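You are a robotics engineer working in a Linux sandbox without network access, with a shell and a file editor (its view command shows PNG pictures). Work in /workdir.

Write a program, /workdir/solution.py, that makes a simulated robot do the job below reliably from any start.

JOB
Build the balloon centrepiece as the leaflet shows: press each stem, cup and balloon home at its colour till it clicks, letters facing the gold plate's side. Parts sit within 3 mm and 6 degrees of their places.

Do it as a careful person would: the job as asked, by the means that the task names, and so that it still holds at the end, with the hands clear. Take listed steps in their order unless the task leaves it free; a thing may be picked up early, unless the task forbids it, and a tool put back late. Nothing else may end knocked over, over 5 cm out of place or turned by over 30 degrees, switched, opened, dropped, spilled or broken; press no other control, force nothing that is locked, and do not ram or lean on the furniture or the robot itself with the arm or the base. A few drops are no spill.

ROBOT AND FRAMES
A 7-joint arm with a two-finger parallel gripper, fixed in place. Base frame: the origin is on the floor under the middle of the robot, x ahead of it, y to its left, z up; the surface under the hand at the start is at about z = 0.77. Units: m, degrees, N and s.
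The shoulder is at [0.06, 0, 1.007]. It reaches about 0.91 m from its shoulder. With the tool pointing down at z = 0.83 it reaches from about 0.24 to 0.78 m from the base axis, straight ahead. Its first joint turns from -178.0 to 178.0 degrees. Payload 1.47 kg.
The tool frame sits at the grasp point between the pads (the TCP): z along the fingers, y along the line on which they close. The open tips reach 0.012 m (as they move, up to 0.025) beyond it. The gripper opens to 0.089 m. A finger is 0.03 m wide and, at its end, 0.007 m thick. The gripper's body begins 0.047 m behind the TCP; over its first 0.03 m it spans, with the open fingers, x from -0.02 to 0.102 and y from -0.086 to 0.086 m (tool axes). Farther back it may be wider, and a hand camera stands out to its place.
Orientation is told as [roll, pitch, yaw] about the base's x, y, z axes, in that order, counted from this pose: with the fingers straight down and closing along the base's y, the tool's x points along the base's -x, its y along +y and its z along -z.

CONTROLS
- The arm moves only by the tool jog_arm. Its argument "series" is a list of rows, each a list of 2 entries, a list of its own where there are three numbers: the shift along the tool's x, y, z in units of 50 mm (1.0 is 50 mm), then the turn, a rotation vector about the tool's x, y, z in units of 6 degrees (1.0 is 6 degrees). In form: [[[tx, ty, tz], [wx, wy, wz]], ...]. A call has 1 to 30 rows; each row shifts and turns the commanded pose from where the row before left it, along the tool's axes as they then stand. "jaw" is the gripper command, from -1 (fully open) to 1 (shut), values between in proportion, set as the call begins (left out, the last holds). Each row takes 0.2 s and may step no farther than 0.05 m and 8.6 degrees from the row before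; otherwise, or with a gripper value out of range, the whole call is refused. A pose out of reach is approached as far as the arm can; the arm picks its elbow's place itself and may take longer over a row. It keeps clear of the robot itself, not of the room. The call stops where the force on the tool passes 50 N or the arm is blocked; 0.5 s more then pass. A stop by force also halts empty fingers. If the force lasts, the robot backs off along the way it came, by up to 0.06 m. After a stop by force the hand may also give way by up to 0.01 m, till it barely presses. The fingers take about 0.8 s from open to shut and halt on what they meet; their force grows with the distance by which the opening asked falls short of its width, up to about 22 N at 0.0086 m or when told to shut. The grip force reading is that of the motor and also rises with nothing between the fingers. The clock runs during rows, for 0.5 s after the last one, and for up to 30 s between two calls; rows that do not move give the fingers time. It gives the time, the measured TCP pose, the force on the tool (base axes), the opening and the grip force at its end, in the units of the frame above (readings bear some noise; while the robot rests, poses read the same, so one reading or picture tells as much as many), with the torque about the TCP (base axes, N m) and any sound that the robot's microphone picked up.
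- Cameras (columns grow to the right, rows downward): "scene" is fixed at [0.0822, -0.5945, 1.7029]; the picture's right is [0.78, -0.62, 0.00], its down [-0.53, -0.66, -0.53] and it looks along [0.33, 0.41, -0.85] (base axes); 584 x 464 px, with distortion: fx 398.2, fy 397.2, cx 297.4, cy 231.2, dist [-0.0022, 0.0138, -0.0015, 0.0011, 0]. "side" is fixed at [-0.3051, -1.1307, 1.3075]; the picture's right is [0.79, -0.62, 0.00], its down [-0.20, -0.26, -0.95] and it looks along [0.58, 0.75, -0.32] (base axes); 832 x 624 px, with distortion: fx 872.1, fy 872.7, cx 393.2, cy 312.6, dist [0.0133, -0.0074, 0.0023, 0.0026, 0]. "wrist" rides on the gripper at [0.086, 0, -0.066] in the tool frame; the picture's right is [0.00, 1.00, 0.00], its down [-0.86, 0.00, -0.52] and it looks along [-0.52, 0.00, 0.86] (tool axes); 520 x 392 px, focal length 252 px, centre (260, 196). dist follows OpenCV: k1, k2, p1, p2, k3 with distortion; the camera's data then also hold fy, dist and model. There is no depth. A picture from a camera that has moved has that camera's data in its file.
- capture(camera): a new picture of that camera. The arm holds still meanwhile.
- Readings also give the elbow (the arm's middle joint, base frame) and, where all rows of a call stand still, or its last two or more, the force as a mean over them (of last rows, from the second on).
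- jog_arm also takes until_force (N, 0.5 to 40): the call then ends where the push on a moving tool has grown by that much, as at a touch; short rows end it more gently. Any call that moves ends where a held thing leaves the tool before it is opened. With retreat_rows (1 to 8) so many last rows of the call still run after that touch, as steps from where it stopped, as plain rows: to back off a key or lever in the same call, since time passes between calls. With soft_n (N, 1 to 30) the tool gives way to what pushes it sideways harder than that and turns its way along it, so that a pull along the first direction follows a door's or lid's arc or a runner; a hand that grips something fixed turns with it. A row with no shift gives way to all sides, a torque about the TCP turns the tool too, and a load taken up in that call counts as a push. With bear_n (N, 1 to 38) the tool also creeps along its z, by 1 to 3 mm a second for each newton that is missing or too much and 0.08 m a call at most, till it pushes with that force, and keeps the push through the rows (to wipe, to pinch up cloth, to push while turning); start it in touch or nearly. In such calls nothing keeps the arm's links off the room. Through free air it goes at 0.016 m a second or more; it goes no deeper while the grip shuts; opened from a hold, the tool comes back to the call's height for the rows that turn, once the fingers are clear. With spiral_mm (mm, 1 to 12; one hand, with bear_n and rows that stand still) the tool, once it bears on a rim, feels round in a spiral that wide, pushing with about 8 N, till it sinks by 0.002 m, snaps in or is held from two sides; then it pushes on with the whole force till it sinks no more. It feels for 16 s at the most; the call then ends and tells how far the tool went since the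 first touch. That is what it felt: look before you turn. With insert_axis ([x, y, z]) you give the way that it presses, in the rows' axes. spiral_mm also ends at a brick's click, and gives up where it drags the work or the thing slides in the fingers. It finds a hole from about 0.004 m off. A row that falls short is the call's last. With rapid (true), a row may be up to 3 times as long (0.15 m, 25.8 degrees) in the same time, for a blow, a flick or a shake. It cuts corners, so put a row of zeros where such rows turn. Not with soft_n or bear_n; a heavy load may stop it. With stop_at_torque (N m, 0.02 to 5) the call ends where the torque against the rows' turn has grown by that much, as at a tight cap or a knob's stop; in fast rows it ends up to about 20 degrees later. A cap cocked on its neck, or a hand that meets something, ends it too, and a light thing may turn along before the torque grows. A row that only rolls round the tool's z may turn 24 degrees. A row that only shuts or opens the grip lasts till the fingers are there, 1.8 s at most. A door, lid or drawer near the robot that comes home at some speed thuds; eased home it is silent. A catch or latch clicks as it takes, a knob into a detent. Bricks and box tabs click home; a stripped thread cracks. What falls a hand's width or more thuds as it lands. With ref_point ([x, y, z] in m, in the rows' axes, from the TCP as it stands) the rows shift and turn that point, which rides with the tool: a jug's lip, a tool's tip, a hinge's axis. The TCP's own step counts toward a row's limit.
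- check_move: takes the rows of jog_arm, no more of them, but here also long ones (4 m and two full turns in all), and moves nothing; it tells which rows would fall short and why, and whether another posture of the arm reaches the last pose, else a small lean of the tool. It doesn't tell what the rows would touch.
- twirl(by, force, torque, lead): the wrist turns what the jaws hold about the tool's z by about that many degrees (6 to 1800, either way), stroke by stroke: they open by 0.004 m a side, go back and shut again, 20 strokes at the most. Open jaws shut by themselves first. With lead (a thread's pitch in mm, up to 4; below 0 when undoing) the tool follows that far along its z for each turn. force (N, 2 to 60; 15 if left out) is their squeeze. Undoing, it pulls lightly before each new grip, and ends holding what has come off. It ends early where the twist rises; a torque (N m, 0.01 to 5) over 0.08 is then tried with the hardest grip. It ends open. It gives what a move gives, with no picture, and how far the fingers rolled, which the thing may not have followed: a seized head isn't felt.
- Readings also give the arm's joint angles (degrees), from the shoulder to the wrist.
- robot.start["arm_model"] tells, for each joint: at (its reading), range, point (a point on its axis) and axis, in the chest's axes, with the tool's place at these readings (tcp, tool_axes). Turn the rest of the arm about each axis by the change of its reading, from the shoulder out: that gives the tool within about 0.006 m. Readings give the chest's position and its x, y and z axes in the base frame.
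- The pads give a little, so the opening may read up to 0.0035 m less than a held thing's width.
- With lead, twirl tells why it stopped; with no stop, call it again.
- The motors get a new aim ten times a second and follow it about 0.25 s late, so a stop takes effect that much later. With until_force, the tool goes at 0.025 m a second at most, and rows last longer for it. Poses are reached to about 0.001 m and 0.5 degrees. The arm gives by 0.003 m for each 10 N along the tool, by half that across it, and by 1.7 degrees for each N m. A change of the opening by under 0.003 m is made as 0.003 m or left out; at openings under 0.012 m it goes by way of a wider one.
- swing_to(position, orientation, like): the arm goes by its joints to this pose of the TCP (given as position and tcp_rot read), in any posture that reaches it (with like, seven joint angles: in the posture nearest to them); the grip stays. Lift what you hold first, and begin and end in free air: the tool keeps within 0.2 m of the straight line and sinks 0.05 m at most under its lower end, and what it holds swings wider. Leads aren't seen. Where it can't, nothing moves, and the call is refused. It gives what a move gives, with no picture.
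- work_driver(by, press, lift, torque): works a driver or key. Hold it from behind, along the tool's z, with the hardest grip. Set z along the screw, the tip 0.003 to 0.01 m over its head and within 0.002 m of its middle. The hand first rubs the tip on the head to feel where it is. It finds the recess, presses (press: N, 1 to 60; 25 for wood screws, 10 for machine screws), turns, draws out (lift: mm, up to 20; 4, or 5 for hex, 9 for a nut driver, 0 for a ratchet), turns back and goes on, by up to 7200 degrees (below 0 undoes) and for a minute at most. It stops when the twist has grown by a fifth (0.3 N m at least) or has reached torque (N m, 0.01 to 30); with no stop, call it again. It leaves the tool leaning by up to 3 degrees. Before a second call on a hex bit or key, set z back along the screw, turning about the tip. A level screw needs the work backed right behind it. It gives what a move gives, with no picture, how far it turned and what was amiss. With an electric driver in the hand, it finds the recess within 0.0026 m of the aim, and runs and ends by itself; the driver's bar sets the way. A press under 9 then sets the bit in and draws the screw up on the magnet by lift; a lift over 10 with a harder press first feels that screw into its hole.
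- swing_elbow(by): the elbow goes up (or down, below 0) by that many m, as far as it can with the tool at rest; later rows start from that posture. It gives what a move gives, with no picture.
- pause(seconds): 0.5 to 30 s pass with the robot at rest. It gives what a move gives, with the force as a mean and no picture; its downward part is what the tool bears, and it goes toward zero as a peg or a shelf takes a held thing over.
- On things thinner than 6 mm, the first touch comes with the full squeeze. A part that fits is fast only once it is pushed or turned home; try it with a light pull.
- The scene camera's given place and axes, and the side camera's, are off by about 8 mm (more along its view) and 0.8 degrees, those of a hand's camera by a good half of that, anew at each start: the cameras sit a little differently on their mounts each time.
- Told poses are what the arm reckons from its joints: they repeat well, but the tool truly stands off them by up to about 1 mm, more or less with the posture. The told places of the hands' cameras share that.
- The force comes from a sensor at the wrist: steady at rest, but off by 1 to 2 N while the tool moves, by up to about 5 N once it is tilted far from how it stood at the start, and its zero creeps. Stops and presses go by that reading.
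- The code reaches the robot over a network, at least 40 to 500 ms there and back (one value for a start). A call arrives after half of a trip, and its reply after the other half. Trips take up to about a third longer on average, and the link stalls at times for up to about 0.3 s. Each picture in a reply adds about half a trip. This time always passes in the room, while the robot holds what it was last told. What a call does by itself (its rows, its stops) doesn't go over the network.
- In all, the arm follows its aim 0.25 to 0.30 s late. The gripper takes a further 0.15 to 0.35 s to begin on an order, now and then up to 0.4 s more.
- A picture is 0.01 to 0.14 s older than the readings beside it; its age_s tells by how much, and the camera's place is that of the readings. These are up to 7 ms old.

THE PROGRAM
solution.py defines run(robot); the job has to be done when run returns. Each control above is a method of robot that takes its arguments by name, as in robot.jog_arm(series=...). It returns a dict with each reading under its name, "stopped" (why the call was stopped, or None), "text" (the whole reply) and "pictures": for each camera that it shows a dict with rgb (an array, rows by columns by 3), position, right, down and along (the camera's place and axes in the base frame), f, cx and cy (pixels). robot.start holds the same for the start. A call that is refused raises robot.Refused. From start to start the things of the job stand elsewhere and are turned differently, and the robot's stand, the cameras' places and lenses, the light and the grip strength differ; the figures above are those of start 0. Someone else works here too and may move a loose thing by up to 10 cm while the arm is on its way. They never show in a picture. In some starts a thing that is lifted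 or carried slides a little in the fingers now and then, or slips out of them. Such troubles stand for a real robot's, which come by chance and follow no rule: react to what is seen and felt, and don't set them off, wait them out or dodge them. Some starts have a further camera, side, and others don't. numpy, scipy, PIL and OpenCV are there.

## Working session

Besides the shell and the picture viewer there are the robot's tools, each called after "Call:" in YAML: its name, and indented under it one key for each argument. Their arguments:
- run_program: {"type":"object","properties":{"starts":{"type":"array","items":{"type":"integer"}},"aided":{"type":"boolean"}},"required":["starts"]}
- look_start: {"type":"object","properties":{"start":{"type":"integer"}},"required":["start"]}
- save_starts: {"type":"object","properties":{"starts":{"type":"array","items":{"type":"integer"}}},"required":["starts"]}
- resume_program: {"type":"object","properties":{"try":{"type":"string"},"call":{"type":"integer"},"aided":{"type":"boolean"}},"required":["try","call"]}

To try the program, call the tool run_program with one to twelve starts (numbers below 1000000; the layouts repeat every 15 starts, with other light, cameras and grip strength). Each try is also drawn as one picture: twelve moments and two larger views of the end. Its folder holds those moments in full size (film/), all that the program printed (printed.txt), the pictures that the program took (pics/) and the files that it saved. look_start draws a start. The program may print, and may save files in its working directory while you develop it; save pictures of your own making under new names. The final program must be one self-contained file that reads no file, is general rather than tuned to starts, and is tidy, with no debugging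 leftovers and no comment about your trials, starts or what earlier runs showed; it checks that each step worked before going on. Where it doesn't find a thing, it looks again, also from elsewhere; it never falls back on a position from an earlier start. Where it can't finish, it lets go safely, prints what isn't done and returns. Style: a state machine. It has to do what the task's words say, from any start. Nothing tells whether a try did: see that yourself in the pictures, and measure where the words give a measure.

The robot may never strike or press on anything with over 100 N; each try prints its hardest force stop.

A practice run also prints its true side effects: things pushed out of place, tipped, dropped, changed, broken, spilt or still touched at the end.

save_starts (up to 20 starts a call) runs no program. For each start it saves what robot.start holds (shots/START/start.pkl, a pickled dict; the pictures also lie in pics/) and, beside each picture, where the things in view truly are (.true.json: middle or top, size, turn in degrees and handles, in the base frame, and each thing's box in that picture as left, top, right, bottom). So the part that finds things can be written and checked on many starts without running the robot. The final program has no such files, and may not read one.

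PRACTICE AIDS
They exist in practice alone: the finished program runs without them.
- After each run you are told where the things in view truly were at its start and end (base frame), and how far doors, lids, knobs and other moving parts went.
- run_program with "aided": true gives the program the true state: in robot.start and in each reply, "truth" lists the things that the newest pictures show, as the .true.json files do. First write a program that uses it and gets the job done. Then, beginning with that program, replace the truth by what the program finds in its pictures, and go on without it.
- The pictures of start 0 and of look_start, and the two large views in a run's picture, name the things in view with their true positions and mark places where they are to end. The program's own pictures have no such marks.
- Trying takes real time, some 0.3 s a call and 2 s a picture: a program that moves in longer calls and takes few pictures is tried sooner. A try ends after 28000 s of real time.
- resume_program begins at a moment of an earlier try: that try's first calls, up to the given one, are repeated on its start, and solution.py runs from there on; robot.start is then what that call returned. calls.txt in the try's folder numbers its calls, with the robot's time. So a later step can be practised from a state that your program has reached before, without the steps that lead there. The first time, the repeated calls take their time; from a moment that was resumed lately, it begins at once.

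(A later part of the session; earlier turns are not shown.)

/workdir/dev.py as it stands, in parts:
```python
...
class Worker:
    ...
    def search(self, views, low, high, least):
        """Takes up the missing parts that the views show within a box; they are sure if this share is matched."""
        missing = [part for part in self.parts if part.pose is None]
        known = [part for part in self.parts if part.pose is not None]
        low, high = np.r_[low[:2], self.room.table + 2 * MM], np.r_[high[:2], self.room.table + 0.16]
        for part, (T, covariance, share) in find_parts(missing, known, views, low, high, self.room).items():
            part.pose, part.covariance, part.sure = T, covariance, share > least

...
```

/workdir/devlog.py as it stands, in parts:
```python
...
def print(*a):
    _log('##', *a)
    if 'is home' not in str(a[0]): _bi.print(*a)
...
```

```bash
cd /workdir; python3 - <<'EOF'
import re,glob,collections
import numpy as np
D=collections.defaultdict(list); Z=collections.defaultdict(list)
for f in sorted(glob.glob('runs/018_*/log.txt')):
    n=0; last=None; bad=False
    for l in open(f):
        if l.startswith('SEAT'): bad=False
        if 'inhand' in l:
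            n=0; m=re.search(r'after err\[(.*?)\] tilt (\S+)/(\S+)',l); 
            t=re.search(r'turn\[(.*?)\]',l); bad|=np.abs(np.array(t[1].split(),float)).max()>9
        if l.startswith('   dab'): n+=1
        m=re.search(r'insert \w+ (\w+) (\w+) calls \d+ at \[(.*)\]',l)
        if m and not bad:
            D[m[1]].append(n if m[2]=='True' else -n)
            if m[2]=='True': Z[m[1]].append(np.array(m[3].split(),float))
for k in D:
    z=np.array(Z[k]); print(k,sorted(collections.Counter(D[k]).items())); print('  z',np.sort(z[:,2]).round(1)); print('  lateral',np.sort(np.hypot(z[:,0],z[:,1])).round(1)[-12:])
EOF
grep -h -A12 "^PRESS" runs/018_start{2,6}/log.txt | grep -E "glide.* (18|30) |heard" | head -24 | cut -c1-120; grep -h -B1 "heard" runs/018_start*/log.txt | grep heard | sort | uniq -c
```

```text
stem [(-24, 8), (1, 48), (2, 5), (3, 3), (5, 1), (9, 1), (14, 1), (18, 1)]
  z [-1.8 -0.9 -0.2 -0.1  0.1  0.2  0.2  0.4  0.4  0.4  0.5  0.5  0.5  0.6
  0.7  0.7  0.7  0.7  0.7  0.8  0.8  0.9  0.9  0.9  1.   1.   1.1  1.1
  1.1  1.1  1.1  1.1  1.1  1.1  1.2  1.2  1.2  1.2  1.2  1.3  1.3  1.3
  1.3  1.4  1.5  1.5  1.6  1.8  1.8  1.9  2.   2.3  2.3  2.3  2.5  2.7
  2.7  2.7  2.8  2.9]
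  lateral [1.  1.1 1.1 1.1 1.3 1.3 1.3 1.5 1.7 1.8 2.4 2.6]
cup [(-24, 1), (1, 50), (2, 4), (3, 3), (4, 1), (5, 1), (6, 1)]
  z [-0.4 -0.1  0.1  0.2  0.3  0.4  0.4  0.4  0.6  0.7  0.7  0.7  0.8  0.8
  0.9  0.9  0.9  0.9  1.   1.   1.1  1.1  1.3  1.4  1.4  1.4  1.5  1.5
  1.5  1.5  1.5  1.6  1.6  1.6  1.6  1.6  1.6  1.6  1.6  1.7  1.7  1.8
  1.8  1.8  1.8  1.9  1.9  1.9  2.   2.   2.1  2.1  2.2  2.3  2.3  2.5
  2.5  2.5  2.6  3.4]
  lateral [0.9 1.  1.1 1.1 1.1 1.2 1.2 1.3 1.4 1.5 2.1 2.8]
balloon [(-24, 2), (1, 41), (2, 3), (4, 2), (5, 2), (8, 1), (10, 3), (24, 1)]
  z [-0.6 -0.6 -0.5 -0.4 -0.4 -0.3 -0.3  0.   0.   0.1  0.2  0.3  0.3  0.3
  0.4  0.4  0.4  0.4  0.5  0.5  0.6  0.6  0.7  0.7  0.7  0.7  0.8  0.8
  0.8  0.8  0.9  0.9  0.9  0.9  1.   1.1  1.2  1.3  1.3  1.3  1.3  1.4
  1.5  1.8  1.8  1.8  1.9  2.   2.1  2.2  2.2  2.9  3.9]
  lateral [1.4 1.4 1.4 1.5 1.5 1.6 1.6 2.5 3.2 3.5 3.7 3.9]
     heard snap
   glide c71 miss[ 2.6  0.1 17.8] F[-1.  -0.2  0.9] w0.0 18 stopped in row 25 
     heard snap
   glide c91 miss[ 3.3  0.5 17.7] F[-0.9 -0.5  0.7] w0.0 18 stopped in row 25 
     heard snap
   glide c111 miss[ 1.  0. 18.] F[-1.1 -0.1  0.6] w0.0 18 stopped in row 26 
     heard snap
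   glide c136 miss[ 2.6 -0.4 18.4] F[-0.9 -0.4  1.1] w0.0 18 stopped in row 25 
     heard snap
   glide c184 miss[ 2.9  0.6 17.6] F[-1.1 -0.4  1. ] w0.0 18 stopped in row 24 
     heard snap
   glide c205 miss[ 1.4 -0.7 18.4] F[0.2 0.2 0.6] w17.7 18 stopped in row 23 
     heard snap
   glide c228 miss[ 1.1  0.3 18.1] F[-0.4  0.1  0.8] w18.1 18 stopped in row 23 
     heard snap
   glide c253 miss[ 1.1 -0.1 18.2] F[-0.7 -0.1  0.8] w17.7 18 stopped in row 23 
     heard snap
   glide c276 miss[ 0.5  0.5 18.3] F[-0.5 -0.1  0.5] w18.1 18 stopped in row 22 
     heard snap
   glide c298 miss[ 1.3  0.4 18.2] F[-1.4 -0.5  1.6] w18.4 18 stopped in row 22 
     heard snap
   glide c327 miss[ 2.1  0.7 15.7] F[-1.3 -0.5  1.7] w0.0 18 stopped in row 28 
     heard snap
   glide c383 miss[ 1.9 -0.7 15.8] F[-1.7 -0.6 15.5] w0.0 18  
    174      heard snap
```

```bash
cd /workdir && ls && wc -l src/* && cat build.sh && cat src/10_base.py src/20_parts.py src/22_part.py
```

```text
__pycache__
build.sh
cal0.py
colstat.py
dev.py
devlog.py
dv.py
ed.py
he0.npy
lg.sh
lib0.py
mont.py
ortho.py
pics
runs
rv.py
shots
solution.py
src
start0
tmp
   105 src/10_base.py
    84 src/20_parts.py
    53 src/22_part.py
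   259 src/30_vision.py
   212 src/35_room.py
   198 src/40_find.py
   186 src/45_arm.py
   429 src/50_plan.py
   500 src/70_job.py
  2026 total
#!/bin/sh
# ./build.sh -> dev.py ; ./build.sh log -> solution.py with logging ; ./build.sh final -> clean solution.py
cd /workdir; cat src/[0-9]*.py > dev.py
[ "$1" = log ] && cat dev.py devlog.py > solution.py
[ "$1" = final ] && cp dev.py solution.py
python3 -m pyflakes dev.py 2>/dev/null; python3 -c "import dev"
"""Builds the balloon centrepiece: five stems, five cups and five balloons, each pressed home at its colour.

Everything is found with the wrist camera by fitting the parts' outlines to its pictures.  Grasps and
paths are chosen against a model of the arm and of the things on the table, and a state machine takes
each part through picking, seating, pressing and checking.  Lengths are in metres, angles in radians,
and poses are 4 x 4 matrices.
"""
import copy
import dataclasses
import enum
import functools
import heapq
import itertools

import cv2
import numpy as np
from numpy.linalg import norm
from scipy import ndimage
from scipy.spatial.distance import cdist
from scipy.spatial.transform import Rotation

# ---------------------------------------------------------------------------------------------------
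# Geometry
# ---------------------------------------------------------------------------------------------------

MM, DEG = 0.001, np.pi / 180
EX, EY, UP = np.eye(3)


def unit(v):
    v = np.asarray(v, float)
    return v / np.maximum(norm(v, axis=-1, keepdims=True), 1e-12)


def pose(rotation=np.eye(3), place=(0, 0, 0)):
    rotation, place = np.asarray(rotation, float), np.asarray(place, float)
    T = np.zeros(np.broadcast_shapes(rotation.shape[:-2], place.shape[:-1]) + (4, 4))
    T[..., :3, :3], T[..., :3, 3], T[..., 3, 3] = rotation, place, 1
    return T


def shift(place):
    return pose(place=place)


def turn(axis, angle=1.0):
    vector = np.asarray(axis, float) * np.asarray(angle, float)[..., None]
    return pose(Rotation.from_rotvec(vector.reshape(-1, 3)).as_matrix().reshape(vector.shape + (3,)))


def aimed(z, y, place=(0, 0, 0)):
    """The pose whose z axis is z and whose y axis lies as near to y as it can."""
    z = unit(z)
    x = unit(np.cross(y, z))
    return pose(np.stack(np.broadcast_arrays(x, np.cross(z, x), z), -1), place)


def inverse(T):
    back = np.swapaxes(T[..., :3, :3], -1, -2)
    return pose(back, -(back @ T[..., :3, 3:])[..., 0])


def moved(T, points):
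    return points @ np.swapaxes(T[..., :3, :3], -1, -2) + T[..., None, :3, 3]


def rotvec(T):
    return Rotation.from_matrix(T[..., :3, :3]).as_rotvec()


def nudged(T, step):
    """T after a shift and a turn (six numbers) in its own axes."""
    return T @ shift(step[:3]) @ turn(step[3:])


def offset(T, other):
    """The step that nudges T to the other pose."""
    between = inverse(T) @ other
    return np.r_[between[:3, 3], rotvec(between)]


def angle_between(a, b):
    return np.arccos(np.clip(np.sum(unit(a) * unit(b), -1), -1, 1))


def circle(count):
    angles = np.arange(count) * 2 * np.pi / count
    return np.c_[np.cos(angles), np.sin(angles), np.zeros(count)]


def directions(count):
    """Unit vectors spread evenly over the sphere."""
    z = 1 - (2 * np.arange(count) + 1) / count
    angles = np.arange(count) * np.pi * (3 - np.sqrt(5))
    return np.c_[np.sqrt(1 - z * z) * np.cos(angles), np.sqrt(1 - z * z) * np.sin(angles), z]


def grid(*axes):
    return np.stack(np.meshgrid(*axes, indexing="ij"), -1).reshape(-1, len(axes))


def spread(place, angle):
    """The covariance of a pose with these standard deviations."""
    return np.diag(np.r_[np.ones(3) * place, np.ones(3) * angle] ** 2)


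# ---------------------------------------------------------------------------------------------------
# The kit.  A part's z axis runs from its foot to its top, and its origin is the middle of a stem, of a
# cup's rim or of a balloon's body.  A balloon is thin along its y axis.  The weight's origin is the
# middle of its top, and its x axis runs from the pink hole to the blue one.
# ---------------------------------------------------------------------------------------------------

PINK, ORANGE, TEAL, PURPLE, BLUE, WHITE, DARK, OTHER = range(8)
COLOURS = ("pink", "orange", "teal", "purple", "blue")
WEIGHT_SIZE = np.array([0.36, 0.072, 0.034])
HOLE_PITCH, DISC_RADIUS = 0.078, 0.0137
STEM_LENGTHS = (0.055, 0.100, 0.145, 0.100, 0.055)
LENS = np.array([0.0421, 0.018, 0.0421])
STROKE = 6.6 * MM
BOWL = [(-15, -20), (-15, 19.5), (1, 19.5), (9, 17), (12, 9), (9, 1.2), (1, -1.5), (-15, -1.5)]
LETTERS = ([BOWL],
           [[(-14.3, -19.7), (0, 20), (14.3, -19.7)], [(-9.8, -7.3), (9.8, -7.3)]],
           [BOWL, [(-2, -1.5), (14, -19.7)]],
           [[(-16, 19.5), (16, 19.5)], [(0, 19.5), (0, -20)]],
           [[(-14.3, 19.3), (0, -0.5), (14.3, 19.3)], [(0, -0.5), (0, -20)]])


def rings(*profile):
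    """The corners of a convex turned piece, from (height, radius) pairs in millimetres."""
    return np.vstack([circle(32) * radius * 1.003 + UP * height for height, radius in profile]) * MM


def on_faces(flat):
    """Points of a drawing as they lie on a balloon's two faces."""
    bulge = LENS[1] * np.sqrt(1 - np.sum(flat ** 2, 1) / LENS[0] ** 2) + 0.2 * MM
    front = np.c_[flat[:, 0], -bulge, flat[:, 1]]
    return np.vstack([front, front * [-1, -1, 1]])


def letter_edges(lines):
    """Points on the edges of a letter's strokes, a step along each edge, and a step out of the stroke."""
    strokes = [np.array(ends) * MM for line in lines for ends in zip(line, line[1:])]
    found = []
    for index, (a, b) in enumerate(strokes):
        left = unit(b - a)[::-1] * [-1, 1] * STROKE / 2
        corners = [a + left, b + left, b - left, a - left, a + left]
        for start, end in zip(corners, corners[1:]):
            count, along = int(norm(end - start) / (2.1 * MM)), unit(end - start)
            points = start + np.outer(np.arange(count) + 0.5, end - start) / count
            beyond = points + along[::-1] * [-1, 1] * 1.5 * MM
            keep = np.ones(count, bool)
            for c, d in strokes[:index] + strokes[index + 1:]:
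                nearest = c + np.outer(np.clip((beyond - c) @ (d - c) / norm(d - c) ** 2, 0, 1), d - c)
                keep &= norm(beyond - nearest, axis=1) > STROKE / 2 + 0.8 * MM
            found.append(np.c_[points, points + along * 0.3 * MM, beyond][keep])
    found = np.vstack(found)
    return on_faces(found[:, :2]), on_faces(found[:, 2:4]), on_faces(found[:, 4:])


class Shape:
    """Convex pieces with their colours; a balloon also has a lens of some colour, with a letter on it."""

    def __init__(self, pieces, lens=None, letter=None):
        self.pieces, self.lens, self.letter = pieces, lens, letter


def stem_shape(colour):
    top = STEM_LENGTHS[colour] / 2 / MM
    return Shape([(rings((-top, 2.7), (1.5 - top, 3.6), (15 - top, 3.6)), colour),
                  (rings((15 - top, 7.4), (19.5 - top, 7.4)), colour),
                  (rings((19.5 - top, 5), (top - 1.5, 5), (top, 4)), colour)])


def cup_shape(colour):
    return Shape([(rings((-36.1, 8.65), (-11, 8.85)), colour),
                  (rings((-11, 8.85), (-1.1, 14.1), (0, 14.1)), colour)])


def balloon_shape(colour):
    return Shape([(rings((-66, 2.7), (-64.5, 3.7), (-46, 3.7)), WHITE),
                  (rings((-46, 3.9), (-41, 4.6)), colour)], colour, letter_edges(LETTERS[colour]))


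def hole(colour):
    return EX * (colour - 2) * HOLE_PITCH


DISCS = Shape([(rings((0, DISC_RADIUS / MM)) + hole(colour), colour) for colour in range(5)])


class Kind(enum.Enum):
    STEM, CUP, BALLOON = range(3)


class Part:
    """A stem, cup or balloon: its shape, its place on the weight, and where it is believed to be."""

    def __init__(self, kind, colour):
        self.kind, self.colour = kind, colour
        self.name = f"{COLOURS[colour]} {kind.name.lower()}"
        self.pose = self.covariance = self.last_place = None
        self.mounted = self.sure = False
        self.failures = self.parkings = self.searches = self.clicks = 0
        length = STEM_LENGTHS[colour]
        stem_top = length - 0.015
        if kind is Kind.STEM:
            self.shape, self.foot, self.top = stem_shape(colour), -length / 2, length / 2
            self.depth, height = 0.015, stem_top - length / 2
            heights = np.linspace(self.foot + 0.004, self.top - 0.005, int(length / 0.005))
            radii = np.interp(heights - self.foot, [0.012, 0.016, 0.019, 0.023], [0.0037, 0.0075, 0.0075, 0.005])
            self.balls = np.c_[np.outer(heights, UP), radii]
        elif kind is Kind.CUP:
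            self.shape, self.foot, self.top = cup_shape(colour), -0.036, 0.0
            self.depth, height = 0.012, stem_top + 0.024
            self.balls = np.vstack([np.c_[np.outer([-0.0275, -0.022, -0.0165, -0.011], UP), np.full(4, 0.009)],
                                    np.c_[circle(12) * 0.0105 - UP * 0.003, np.full(12, 0.0037)]])
        else:
            self.shape, self.foot, self.top = balloon_shape(colour), -0.066, LENS[2]
            self.depth, height = 0.020, stem_top + 0.024 + 0.046
            rounds = [np.c_[circle(count)[:, [0, 2, 1]] * ring, np.full(count, radius)] for count, ring, radius in
                      ((1, 0, 0.018), (7, 0.014, 0.017), (14, 0.026, 0.0133), (24, 0.034, 0.0084))]
            self.balls = np.vstack(rounds + [np.c_[np.outer([-0.046, -0.054, -0.062], UP), np.full(3, 0.004)]])
        self.corners = np.vstack([corners for corners, _ in self.shape.pieces]
                                 + ([directions(120) * LENS] if kind is Kind.BALLOON else []))
        self.middle = UP * (self.foot / 2 if kind is Kind.CUP else 0)
        self.home = shift(hole(colour) + UP * height)

    def forget(self):
        self.last_place, self.pose, self.searches = self.pose[:3, 3], None, 0

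    def balls_at(self, T):
        """Balls (x, y, z, radius) that fill the part."""
        centres = moved(T, self.balls[:, :3])
        return np.concatenate([centres, np.broadcast_to(self.balls[:, 3:], centres.shape[:-1] + (1,))], -1)

    def distance(self, points, T):
        balls = self.balls_at(T)
        return np.min(norm(points[:, None] - balls[:, :3], axis=-1) - balls[:, 3], axis=1)

    def flipped(self, T):
        return T @ shift(self.middle) @ turn(EX, np.pi) @ shift(-self.middle)
```

```bash
cd /workdir && cat src/30_vision.py src/35_room.py
```

```text
# ---------------------------------------------------------------------------------------------------
# Pictures and outline fitting
# ---------------------------------------------------------------------------------------------------

class Camera:
    """What all wrist pictures share: how the camera truly sits on its mount, and its white balance."""

    def __init__(self):
        self.mount, self.gains = np.eye(4), np.ones(3, np.float32)
        self.room = None


class View:
    def __init__(self, picture, camera, fingers=()):
        self.camera, self.raw, self.fingers = camera, picture["rgb"], fingers
        self.told = aimed(picture["along"], picture["down"], picture["position"])
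        self.focal, self.centre = picture["f"], np.array([picture["cx"], picture["cy"]])
        self.size = self.raw.shape[1::-1]
        self.classify()

    def classify(self):
        """Gives each pixel its likeliest label, and a bit for each colour that it might show."""
        self.rgb = self.raw.astype(np.float32) / 255 * self.camera.gains
        hue, saturation, value = cv2.split(cv2.cvtColor(cv2.GaussianBlur(self.rgb, (0, 0), 0.6), cv2.COLOR_RGB2HSV))
        chroma = saturation * value
        # Wood and orange differ by hue alone, at a hue that rises with brightness.
        self.warmth = (hue + 60) % 360 - 60 - (saturation - 0.7) * 8 - np.interp(
            value, [0.12, 0.25, 0.37, 0.52, 0.65, 0.75, 0.9], [8, 15, 20.5, 23, 24.8, 26, 27.2]).astype(np.float32)
        self.saturation = saturation

        def band(low, high, least):
            return ((hue - low) % 360 < high - low) & (saturation > least) & (chroma > 0.035)

        orange = (self.warmth < 0) | ((value > 0.78) & (saturation > 0.73) & (hue < 33))
        likely = {WHITE: (saturation < 0.2) & (value > 0.3),
                  DARK: (value <= 0.3) & (chroma < 0.075),
                  PINK: band(325, 366, 0.2) & (value > 0.25),
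                  ORANGE: orange & (band(10, 40, 0.42) & (value > 0.3) | band(2, 40, 0.85) & (value > 0.15)),
                  TEAL: band(135, 196, 0.3), PURPLE: band(252, 312, 0.35), BLUE: band(200, 238, 0.35)}
        possible = {WHITE: (saturation < 0.3) & (value > 0.25), PINK: band(315, 376, 0.15) & (value > 0.15),
                    ORANGE: orange & band(0, 40, 0.3), TEAL: band(65, 198, 0.15), PURPLE: band(248, 355, 0.2),
                    BLUE: band(198, 275, 0.14)}
        self.label, self.maybe = np.full(hue.shape, OTHER, np.uint8), np.zeros(hue.shape, np.uint8)
        for label, mask in likely.items():
            self.label[mask] = label
        for label, mask in possible.items():
            self.maybe[mask] |= 1 << label
        for corners in self.fingers:
            self.blank_out(corners)

    def covered_by(self, *things):
        """The pixels that some convex things cover, each given by its corners."""
        mask, into = np.zeros_like(self.label), inverse(self.pose)
        for corners in things:
            local = moved(into, corners)
            local = local[local[:, 2] > 0.02]
            if len(local) > 2:
                cv2.fillConvexPoly(mask, cv2.convexHull(np.rint(self.pixels(local)).astype(np.int32)), 1)
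        return mask

    def blank_out(self, corners, colour=None):
        """Marks as unknown what a convex thing covers (of one colour only, if given)."""
        mask = cv2.dilate(self.covered_by(corners), np.ones((5, 5))) > 0
        mask &= True if colour is None else self.label == colour
        self.label, self.maybe = np.where(mask, np.uint8(DARK), self.label), self.maybe * ~mask

    def without(self, parts):
        """A copy of this view in which these parts, given with their poses, are unknown."""
        view = copy.copy(self)
        for part, T in parts:
            view.blank_out(moved(T, part.corners))
        return view

    @property
    def pose(self):
        return self.told @ self.camera.mount

    def pixels(self, local):
        return local[..., :2] / np.maximum(local[..., 2:], 0.01) * self.focal + self.centre

    def project(self, points):
        return self.pixels(moved(inverse(self.pose), points))

    def inside(self, pixels, border=0):
        return np.all((pixels >= border) & (pixels <= np.array(self.size) - 1 - border), -1)

    def labels_at(self, pixels):
        at = np.clip(np.rint(pixels).astype(int), 0, np.array(self.size) - 1)
        return np.where(self.inside(pixels), self.label[at[..., 1], at[..., 0]], DARK)

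    def level(self, picture, corner, step, shape, border=0):
        """A picture of this view laid onto a level grid (rows along x) that begins at the given corner."""
        T = inverse(self.pose)
        lens = np.array([[self.focal, 0, self.centre[0]], [0, self.focal, self.centre[1]], [0, 0, 1]])
        warp = lens @ np.c_[T[:3, 1] * step, T[:3, 0] * step, moved(T, corner[None])[0]]
        flags = cv2.WARP_INVERSE_MAP | (cv2.INTER_NEAREST if picture.dtype == np.uint8 else cv2.INTER_LINEAR)
        laid = cv2.warpPerspective(picture, warp, (int(shape[1]), int(shape[0])), flags=flags, borderValue=border)
        depths = warp[2, 2] + np.add.outer(warp[2, 1] * np.arange(shape[0]), warp[2, 0] * np.arange(shape[1]))
        laid[depths < 0.03] = border
        return laid

    def on_level(self, pixels, height):
        """Where the rays through these pixels meet a level plane."""
        T = self.pose
        rays = np.c_[(pixels - self.centre) / self.focal, np.ones(len(pixels))] @ T[:3, :3].T
        return T[:3, 3] + rays * ((height - T[2, 3]) / rays[:, 2:])


def facing(points, eye):
    """How squarely the eye looks at these points of a balloon's faces (a cosine)."""
    return np.sum(unit(points / LENS ** 2) * unit(eye - points), -1)


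def outline(shape, to_view, view):
    """Points on the shape's visible outline, their outward picture normals, their colours, and which are on white."""
    pieces = list(shape.pieces)
    eye = inverse(to_view)[:3, 3]
    if shape.lens is not None:
        far = eye / LENS
        rim = circle(64) @ aimed(far, [0.3, 0.5, 0.8])[:3, :3].T * np.sqrt(max(1 - 1 / (far @ far), 0))
        pieces.append(((rim + far / (far @ far)) * LENS, shape.lens))
    hulls = []
    for corners, colour in pieces:
        local = moved(to_view, corners)
        pixels = view.pixels(local)
        if local[:, 2].min() < 0.02 or not view.inside(pixels).any():
            continue
        order = cv2.convexHull(pixels.astype(np.float32), returnPoints=False)[:, 0]
        if len(order) < 3:
            continue
        after = np.roll(order, -1)
        sides = pixels[after] - pixels[order]
        lengths = np.maximum(norm(sides, axis=1), 1e-6)
        normals = sides[:, ::-1] * [1, -1] / lengths[:, None]
        ends = np.cumsum(lengths)
        step = max(1.5, ends[-1] / 110)
        along = np.arange(step / 2, ends[-1], step)
        side = np.searchsorted(ends, along)
        part = 1 - (ends[side] - along) / lengths[side]
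        near, far = local[order[side], 2], local[after[side], 2]
        part = (part * near / (part * near + (1 - part) * far))[:, None]
        points = corners[order[side]] * (1 - part) + corners[after[side]] * part
        hulls.append((points, normals[side], colour, normals, np.sum(normals * pixels[order], 1)))
    found = [(np.zeros((0, 3)), np.zeros((0, 2)), np.zeros(0, int), np.zeros(0, bool))]
    for hull in hulls:
        points, normals, colour = hull[:3]
        pixels = view.pixels(moved(to_view, points))
        keep = view.inside(pixels, 3)
        for other in hulls:
            if other is not hull:
                keep &= np.max(pixels @ other[3].T - other[4], 1) > 0.7
        found.append((points[keep], normals[keep], np.full(keep.sum(), colour), np.full(keep.sum(), colour == WHITE)))
    if shape.letter is not None:
        points, ahead, _ = shape.letter
        pixels = view.pixels(moved(to_view, points))
        normals = unit(view.pixels(moved(to_view, ahead)) - pixels)[:, ::-1] * [-1, 1]
        keep = view.inside(pixels, 3) & (facing(points, eye) > 0.4)
        found.append((points[keep], normals[keep], np.full(keep.sum(), shape.lens), np.full(keep.sum(), True)))
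    return [np.concatenate(column) for column in zip(*found)]


def find_edges(view, pixels, normals, colours, reach):
    """How far along each normal the colour ends (NaN where it does not), and where other things hide it."""
    steps = np.arange(-np.ceil(reach) - 2, np.ceil(reach) + 2.1, 0.5)
    line = (pixels[:, None] + steps[:, None] * normals[:, None]).astype(np.float32)
    rgb = cv2.remap(view.rgb, line, None, cv2.INTER_CUBIC, borderMode=cv2.BORDER_REPLICATE)
    label = cv2.remap(view.label, line, None, cv2.INTER_NEAREST, borderValue=DARK)
    slope = norm(rgb[:, 2:] - rgb[:, :-2], axis=2)
    before, peak, after = slope[:, 2:-4], slope[:, 3:-3], slope[:, 4:-2]
    own = (cv2.remap(view.maybe, line, None, cv2.INTER_NEAREST) >> colours[:, None] & 1).astype(bool)
    ends = (own[:, :-8] | own[:, 1:-7] | own[:, 2:-6]) & (label[:, 8:] != colours[:, None]) & (label[:, 8:] != DARK)
    steps = steps[4:-4]
    merit = np.sqrt(peak) * ends * (peak >= before) * (peak >= after) / (1 + (steps / reach) ** 2 * 3)
    at = np.arange(len(pixels)), merit.argmax(1)
    fine = 0.25 * (after[at] - before[at]) / np.maximum(2 * peak[at] - before[at] - after[at], 1e-6)
    bleed = np.where(colours == WHITE, -0.1, 0.18)
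    middle = label.shape[1] // 2
    inner, outer = label[:, middle - 4], label[:, middle + 4]
    covered = (inner < WHITE) & (inner != colours) & (colours != WHITE) & ~own[:, middle - 4]
    return np.where(merit[at] > 0.1, steps[at[1]] + fine + bleed, np.nan), covered | (outer == DARK)


def equations(shape, T, views, reach):
    """Normal equations for steps of the shape's pose and of the camera's mount.

    Also counts the outline points that are in the frame, in sight, and on a matching edge, and of
    the last two kinds the white ones.
    """
    sums = [np.zeros((12, 12)), np.zeros(12), np.zeros(5)]
    for view in views:
        for total, term in zip(sums, view_equations(shape, T, view, reach)):
            total += term
    return sums


def view_equations(shape, T, view, reach):
    to_view = inverse(view.pose) @ T
    points, normals, colours, white = outline(shape, to_view, view)
    in_frame = len(points)
    if view.camera.room and in_frame:
        shown = ~view.camera.room.screens.hide(view.pose[:3, 3], moved(T, points))
        points, normals, colours, white = points[shown], normals[shown], colours[shown], white[shown]
    if len(points) < 6:
        return 0, 0, [in_frame, 0, 0, 0, 0]
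    local = moved(to_view, points)
    scale = view.focal / np.median(local[:, 2])
    blur = max(1, 0.7 * MM * scale)
    reach = np.clip(reach * scale, 2 * blur, 40)
    gaps, hidden = find_edges(view, view.pixels(local), normals, colours, reach)
    weights = np.nan_to_num(np.maximum(1 - (gaps / (reach + 0.5)) ** 2, 0) ** 2 / (1 + (3 * gaps / reach) ** 2))
    gaps = np.nan_to_num(gaps, nan=99)
    matched = np.exp(-(gaps / (1.4 * blur)) ** 2)
    pull = np.c_[normals, -np.sum(normals * local[:, :2], 1) / local[:, 2]] * view.focal / local[:, 2:]
    own = pull @ to_view[:3, :3]
    # The last three columns take up what all edges of one picture share: a bias and a small shift.
    rows = np.c_[own, np.cross(points, own), -pull, -np.cross(local, pull), np.ones(len(pull)), normals]
    weighted = rows.T * weights / (0.7 * blur) ** 2
    H, g = weighted @ rows, weighted @ gaps
    shared = H[:12, 12:] @ np.linalg.inv(H[12:, 12:] + np.diag(1 / (np.array([0.25, 0.3, 0.3]) * blur) ** 2))
    in_sight = (matched > 0.3) | ~hidden
    counts = np.array([in_frame, in_sight.sum(), matched.sum(), in_sight[white].sum(), matched[white].sum()])
    return H[:12, :12] - shared @ H[12:, :12], g[:12] - shared @ g[12:], counts


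def fit(shape, guess, covariance, views, reach, rounds=(1, 1, 0.7, 0.5, 0.35, 0.25, 0.15, 0, 0), shown=0.45):
    """The pose that suits both the guess and the views: (pose, covariance, matched share of the outline).

    Hidden stretches of the outline do not count against the share, so long as a part of it is shown.
    """
    T, prior = guess, np.linalg.inv(covariance)
    for reach in reach * np.array(rounds):
        H, g, counts = equations(shape, T, views, reach)
        H = H[:6, :6] + prior
        T = nudged(T, np.linalg.solve(H, g[:6] + prior @ offset(T, guess)))
    share = counts[2] / max(counts[1], counts[0] * shown, 20)
    if shape.letter is not None and len(views) > 1:
        share = min(share, 0.2 + counts[4] / max(counts[3], 40))
    return T, np.linalg.inv(H), share


def calibrate(camera, bodies, views, reach):
    """Fits the camera's mount together with the poses of bodies, given as (shape, guess, covariance)."""
    poses = [guess for _, guess, _ in bodies]
    mount_prior = np.linalg.inv(spread(10 * MM, 1 * DEG))
    for reach in reach * np.array([1, 1, 0.7, 0.5, 0.3, 0.15, 0, 0]):
        H_mount, g_mount, links = mount_prior.copy(), mount_prior @ offset(camera.mount, np.eye(4)), []
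        for (shape, guess, covariance), T in zip(bodies, poses):
            H, g, _ = equations(shape, T, views, reach)
            prior = np.linalg.inv(covariance)
            link = np.linalg.solve(H[:6, :6] + prior, np.c_[H[:6, 6:], g[:6] + prior @ offset(T, guess)])
            H_mount += H[6:, 6:] - H[6:, :6] @ link[:, :6]
            g_mount += g[6:] - H[6:, :6] @ link[:, 6]
            links.append(link)
        step = np.linalg.solve(H_mount, g_mount)
        camera.mount = nudged(camera.mount, step)
        poses = [nudged(T, link[:, 6] - link[:, :6] @ step) for T, link in zip(poses, links)]
    return poses


# ---------------------------------------------------------------------------------------------------
# The table and what stands on it
# ---------------------------------------------------------------------------------------------------

TABLE = 0.77
TABLE_LOW, TABLE_HIGH = np.array([0.15, -0.75]), np.array([1.0, 0.7])


def box(low, high, frame=np.eye(4)):
    low, high = np.array(low, float), np.array(high, float)
    return frame @ shift((low + high) / 2), np.abs(high - low) / 2


class Boxes:
    def __init__(self, boxes):
        self.boxes = boxes
        into = inverse(np.array([T for T, _ in boxes]))
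        self.axes = into[:, :3, :3].transpose(2, 1, 0).reshape(3, -1).astype(np.float32)
        self.origins = into[:, :3, 3].T.astype(np.float32)
        self.halves = np.array([half for _, half in boxes], np.float32).T

    def within(self, low, high):
        """The first box and those that may reach between two corners."""
        beyond = np.maximum(np.abs(self.local((low + high) / 2)) - self.halves, 0)
        extent = (np.abs(self.axes.T) @ (high - low) / 2).reshape(3, -1)
        return Boxes([self.boxes[0]] + list(itertools.compress(self.boxes[1:], np.all(beyond < extent, 0)[1:])))

    def local(self, points):
        flat = points.reshape(-1, 3).astype(np.float32) @ self.axes
        return flat.reshape(points.shape + (len(self.boxes),)) + self.origins

    def distance(self, points):
        """The distance from each point to the nearest box (below zero inside it)."""
        beyond = np.abs(self.local(points)) - self.halves
        return np.min(norm(np.maximum(beyond, 0), axis=-2) + np.minimum(beyond.max(-2), 0), -1)

    def hide(self, eye, points):
        """Whether a box stands between the eye and each point."""
        start = self.local(eye)
        rays = self.local(points + unit(eye - points) * 2 * MM) - start
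        rays = np.where(np.abs(rays) < 1e-7, 1e-7, rays)
        a, b = (-self.halves - start) / rays, (self.halves - start) / rays
        return np.any(np.maximum(np.minimum(a, b).max(-2), 0) < np.minimum(np.maximum(a, b).min(-2), 1), -1)


class Map:
    """What the views agree on at the table's level: a hue and a saturation for each cell."""

    STEP = 2.5 * MM
    LOW, SIZE = np.array([0.1, -0.85]), (390, 680)

    def __init__(self, views, height):
        corner = np.r_[self.LOW, height]

        def laid(name, border=0):
            return np.array([view.level(getattr(view, name), corner, self.STEP, self.SIZE, border) for view in views])

        labels, rgb = laid("label", DARK), laid("rgb")
        self.warmth = self.quantile(np.clip(laid("warmth"), 0, 20), labels == OTHER, 0.5)
        self.saturation = self.quantile(laid("saturation"), labels != DARK, 0.7, 1.0)
        self.seen = np.any(labels != DARK, 0)
        lit = ndimage.minimum_filter(labels != DARK, (1, 5, 5))
        self.edges = [self.quantile(norm(np.roll(rgb, 1, axis) - np.roll(rgb, -1, axis), axis=-1), lit, 0.3, 0.0)
                      for axis in (1, 2)]
        self.places = (self.LOW + grid(*map(np.arange, self.SIZE)) * self.STEP).reshape(self.SIZE + (2,))

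    @staticmethod
    def quantile(layers, valid, share, default=np.nan):
        rank = np.rint(share * (valid.sum(0) - 1)).astype(int)
        ranked = np.take_along_axis(np.sort(np.where(valid, layers, np.inf), 0), np.maximum(rank, 0)[None], 0)[0]
        return np.where(np.isfinite(ranked), ranked, default)

    def within(self, frame, half):
        local = (self.places - frame[:2, 3]) @ frame[:2, :2]
        return np.all(np.abs(local) < half[:2], -1)

    def match(self, values, inner, outer, limit, headings):
        """The level pose at which the values at the inner points most exceed those at the outer ones."""
        def scores(candidates):
            frames = turn(UP, candidates[:, 2])[:, :2, :2].swapaxes(1, 2)
            cells = [(candidates[:, None, :2] + points @ frames - self.LOW) / self.STEP for points in (inner, outer)]
            a, b = (cv2.remap(values, at[..., ::-1].astype(np.float32), None, cv2.INTER_LINEAR, borderValue=np.nan)
                    for at in cells)
            return np.nan_to_num(np.clip((a - b) / limit, -1, 1)).mean(1)

        values = values.astype(np.float32)
        found = []
        for heading in headings:
            candidates = grid(np.arange(0.25, 0.9, 0.006), np.arange(-0.6, 0.6, 0.006), [heading])
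            found.append(candidates[scores(candidates).argmax()])
        found = np.array(found)
        best = found[scores(found).argmax()]
        for width in (1, 0.3):
            near = np.linspace(-width, width, 9)
            candidates = best + grid(near * 0.006, near * 0.006, near * 3 * DEG)
            fits = scores(candidates)
            best = candidates[fits > fits.max() - 0.004].mean(0)
        return shift([best[0], best[1], 0]) @ turn(UP, best[2]), fits.max()

    def plate(self, values, half):
        """A rack's plate, which is yellower than the table.  Its y axis points away from the robot."""
        along = np.linspace(-0.92, 0.92, 12)
        rim = np.vstack([grid(along, [-1, 1]), grid([-1, 1], along)])
        outward = np.where(np.abs(rim) == 1, rim, 0) * 4.5 * MM
        return self.match(values, rim * half - outward, rim * half + outward, 7.0, np.arange(-135, -44, 3) * DEG)

    def board(self, values, half_width):
        """The foot of the leaflet: a white strip with table before it and at both its ends."""
        along = np.linspace(-0.95, 0.95, 20) * half_width
        ends = grid([-1, 1], np.linspace(0.004, 0.016, 5))
        inner = np.vstack([grid(along, [0.005]), ends * [half_width - 0.008, 1]])
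        outer = np.vstack([grid(along, [-0.005]), ends * [half_width + 0.018, 1]])
        return self.match(values, inner, outer, 1.0, np.arange(-135, -44, 2) * DEG)

    def line(self, axis, span, low, high):
        """The place, between low and high along an axis, of the clearest edge that runs through a span."""
        places = self.LOW[axis] + np.arange(self.SIZE[axis]) * self.STEP
        strength = np.sum(np.minimum(self.edges[axis], 0.08) * span, 1 - axis) / np.maximum(span.sum(1 - axis), 20)
        return places[np.argmax(strength * (places > low) * (places < high))]


class Room:
    """Boxes for the table, the wall, the weight, the racks, the leaflet and other tall things."""

    def __init__(self):
        self.table, self.weight = TABLE, np.eye(4)
        self.low_things, self.tall_things, self.racks = [], [], []
        self.front = self.back = self.right = self.left = None
        self.keep_above(0.29)

    def keep_above(self, height):
        """Keeps the hand this high over the table, while what stands there is not yet known."""
        self.unknown = [box((0.25, -1, 0), (2, 1, self.table + height))] if height else []
        self.place_weight(self.weight)

    def place_weight(self, weight):
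        self.weight = weight
        half = WEIGHT_SIZE / 2
        self.weight_box = box(-half * [1, 1, 2], half * [1, 1, 0], weight)
        self.solid = Boxes([box((-2, -2, 0), (2, 2, self.table)), self.weight_box]
                           + self.low_things + self.tall_things + self.unknown)
        corners = [moved(T, grid([-1, 1], [-1, 1], [1]) * half) for T, half in self.solid.boxes[1:]]
        self.knobs = np.c_[np.vstack(corners), np.zeros(4 * len(corners))]
        self.screens = Boxes([self.weight_box] + self.low_things[:6] + self.tall_things[:1])

    def find_racks(self, plan):
        """Finds the two racks, with their rails and pegs; tells whether both were seen clearly."""
        level = shift(UP * self.table)
        warmth = np.where(plan.within(self.weight, WEIGHT_SIZE / 2 + 0.006), np.nan, plan.warmth)
        balloon_rack, first = plan.plate(warmth, np.array([0.099, 0.119]))
        warmth[plan.within(balloon_rack, np.array([0.099, 0.119]))] = np.nan
        stem_rack, second = plan.plate(warmth, np.array([0.104, 0.079]))
        self.racks = stem_rack, balloon_rack = level @ stem_rack, level @ balloon_rack
        self.low_things = [box((-0.099, -0.119, 0), (0.099, 0.119, 0.008), balloon_rack),
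                           box((-0.104, -0.079, 0), (0.104, 0.079, 0.008), stem_rack),
                           box((-0.1, 0.032, 0), (0.1, 0.068, 0.026), stem_rack)]
        self.low_things += [box((-0.08, y - 0.015, 0), (0.08, y + 0.015, 0.026), balloon_rack) for y in (-0.09, 0, 0.09)]
        self.low_things += [box((x - 0.004, -0.044, 0), (x + 0.004, -0.036, 0.018), stem_rack)
                            for x in np.arange(-2, 3) * 0.04]
        self.place_weight(self.weight)
        return min(first, second) > 0.3

    def find_bounds(self, plan):
        """Finds the leaflet, the table's edges and tall things; tells whether the leaflet was seen clearly."""
        unknown = plan.within(self.weight, WEIGHT_SIZE / 2 + 0.01) | ~plan.seen
        leaflet, score = plan.board(np.where(unknown, np.nan, cv2.blur(1.0 * (plan.saturation < 0.3), (3, 3))), 0.21)
        self.leaflet = leaflet = shift(UP * self.table) @ leaflet
        corners = np.vstack([moved(T, grid([-1, 1], [-1, 1], [0]) * half) for T, half in self.low_things[:2]])
        (near, right, _), (_, left, _) = corners.min(0), corners.max(0)
        x, y = plan.places[..., 0], plan.places[..., 1]
        self.front = plan.line(0, (y > right) & (y < left), 0.15, near - 0.008)
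        wood = plan.seen & (plan.saturation > 0.45) & (plan.warmth < 9) & (y > right) & (y < left + 0.1)
        self.back = max(x[wood.sum(1) > 30, 0].max(initial=0), leaflet[0, 3] + 0.17)
        self.right = plan.line(1, (x > self.front) & (x < self.back), -0.8, right + 0.004)
        self.left = left + 0.1
        self.tall_things = [box((-0.212, 0, 0), (0.212, 0.05, 0.305), leaflet @ turn(EX, -28 * DEG)),
                            box((-0.212, 0.1, 0), (0.212, 0.2, 0.15), leaflet),
                            box((self.back - 0.005, -2, 0), (2, 2, 3)), box((self.back - 0.22, -2, 1.42), (2, 2, 3)),
                            box((0.2, -2, 0), (2, self.right - 0.2, 1.2))]
        grey = ~unknown & (plan.saturation < 0.25) & (x > self.front) & (x < self.back - 0.03) & (y > self.right)
        blobs, count = ndimage.label(ndimage.minimum_filter(ndimage.maximum_filter(grey, 5), 17))
        for blob in range(1, count + 1):
            places = plan.places[blobs == blob]
            # Glare looks grey too, but it does not reach the back of the table, where the tall things stand.
            if len(places) > 300 and places[:, 0].max() > leaflet[0, 3] + 0.05 and not np.any(
                    plan.within(leaflet, np.array([0.21, 0.2]))[blobs == blob]):
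                low, high = places.min(0) - 0.02, places.max(0) + 0.1
                self.tall_things.append(box((*low, 0), (*high, self.table + 0.5)))
        self.place_weight(self.weight)
        return score > 0.5

    def print_corners(self):
        """Points that span the leaflet's printed face."""
        board, half = self.tall_things[0]
        return moved(board, grid(np.linspace(-1, 1, 9), [-1], np.linspace(-0.8, 1, 9)) * half)

    def is_free(self, points):
        """Whether a loose part's colour could truly be at these points, unlike a disc's or a printed one."""
        return Boxes([self.weight_box] + self.tall_things[:2]).distance(points) > 3 * MM

    def can_hold(self, part, T):
        """Whether a loose part could be resting at this pose."""
        balls = part.balls_at(T)
        middle = moved(T, part.middle[None])
        return self.is_free(middle)[0] and -0.008 < np.min(balls[:, 2] - balls[:, 3]) - self.table < 0.06

    def settled(self, part, T):
        """A part's pose, lifted if need be so that it does not sink into the table or a rack's plate."""
        corners = moved(T, part.corners)
        sunk = -Boxes(self.solid.boxes[:1] + self.low_things[:2]).distance(corners).min()
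        return shift(UP * np.clip(sunk, 0, 3 * MM)) @ T
```

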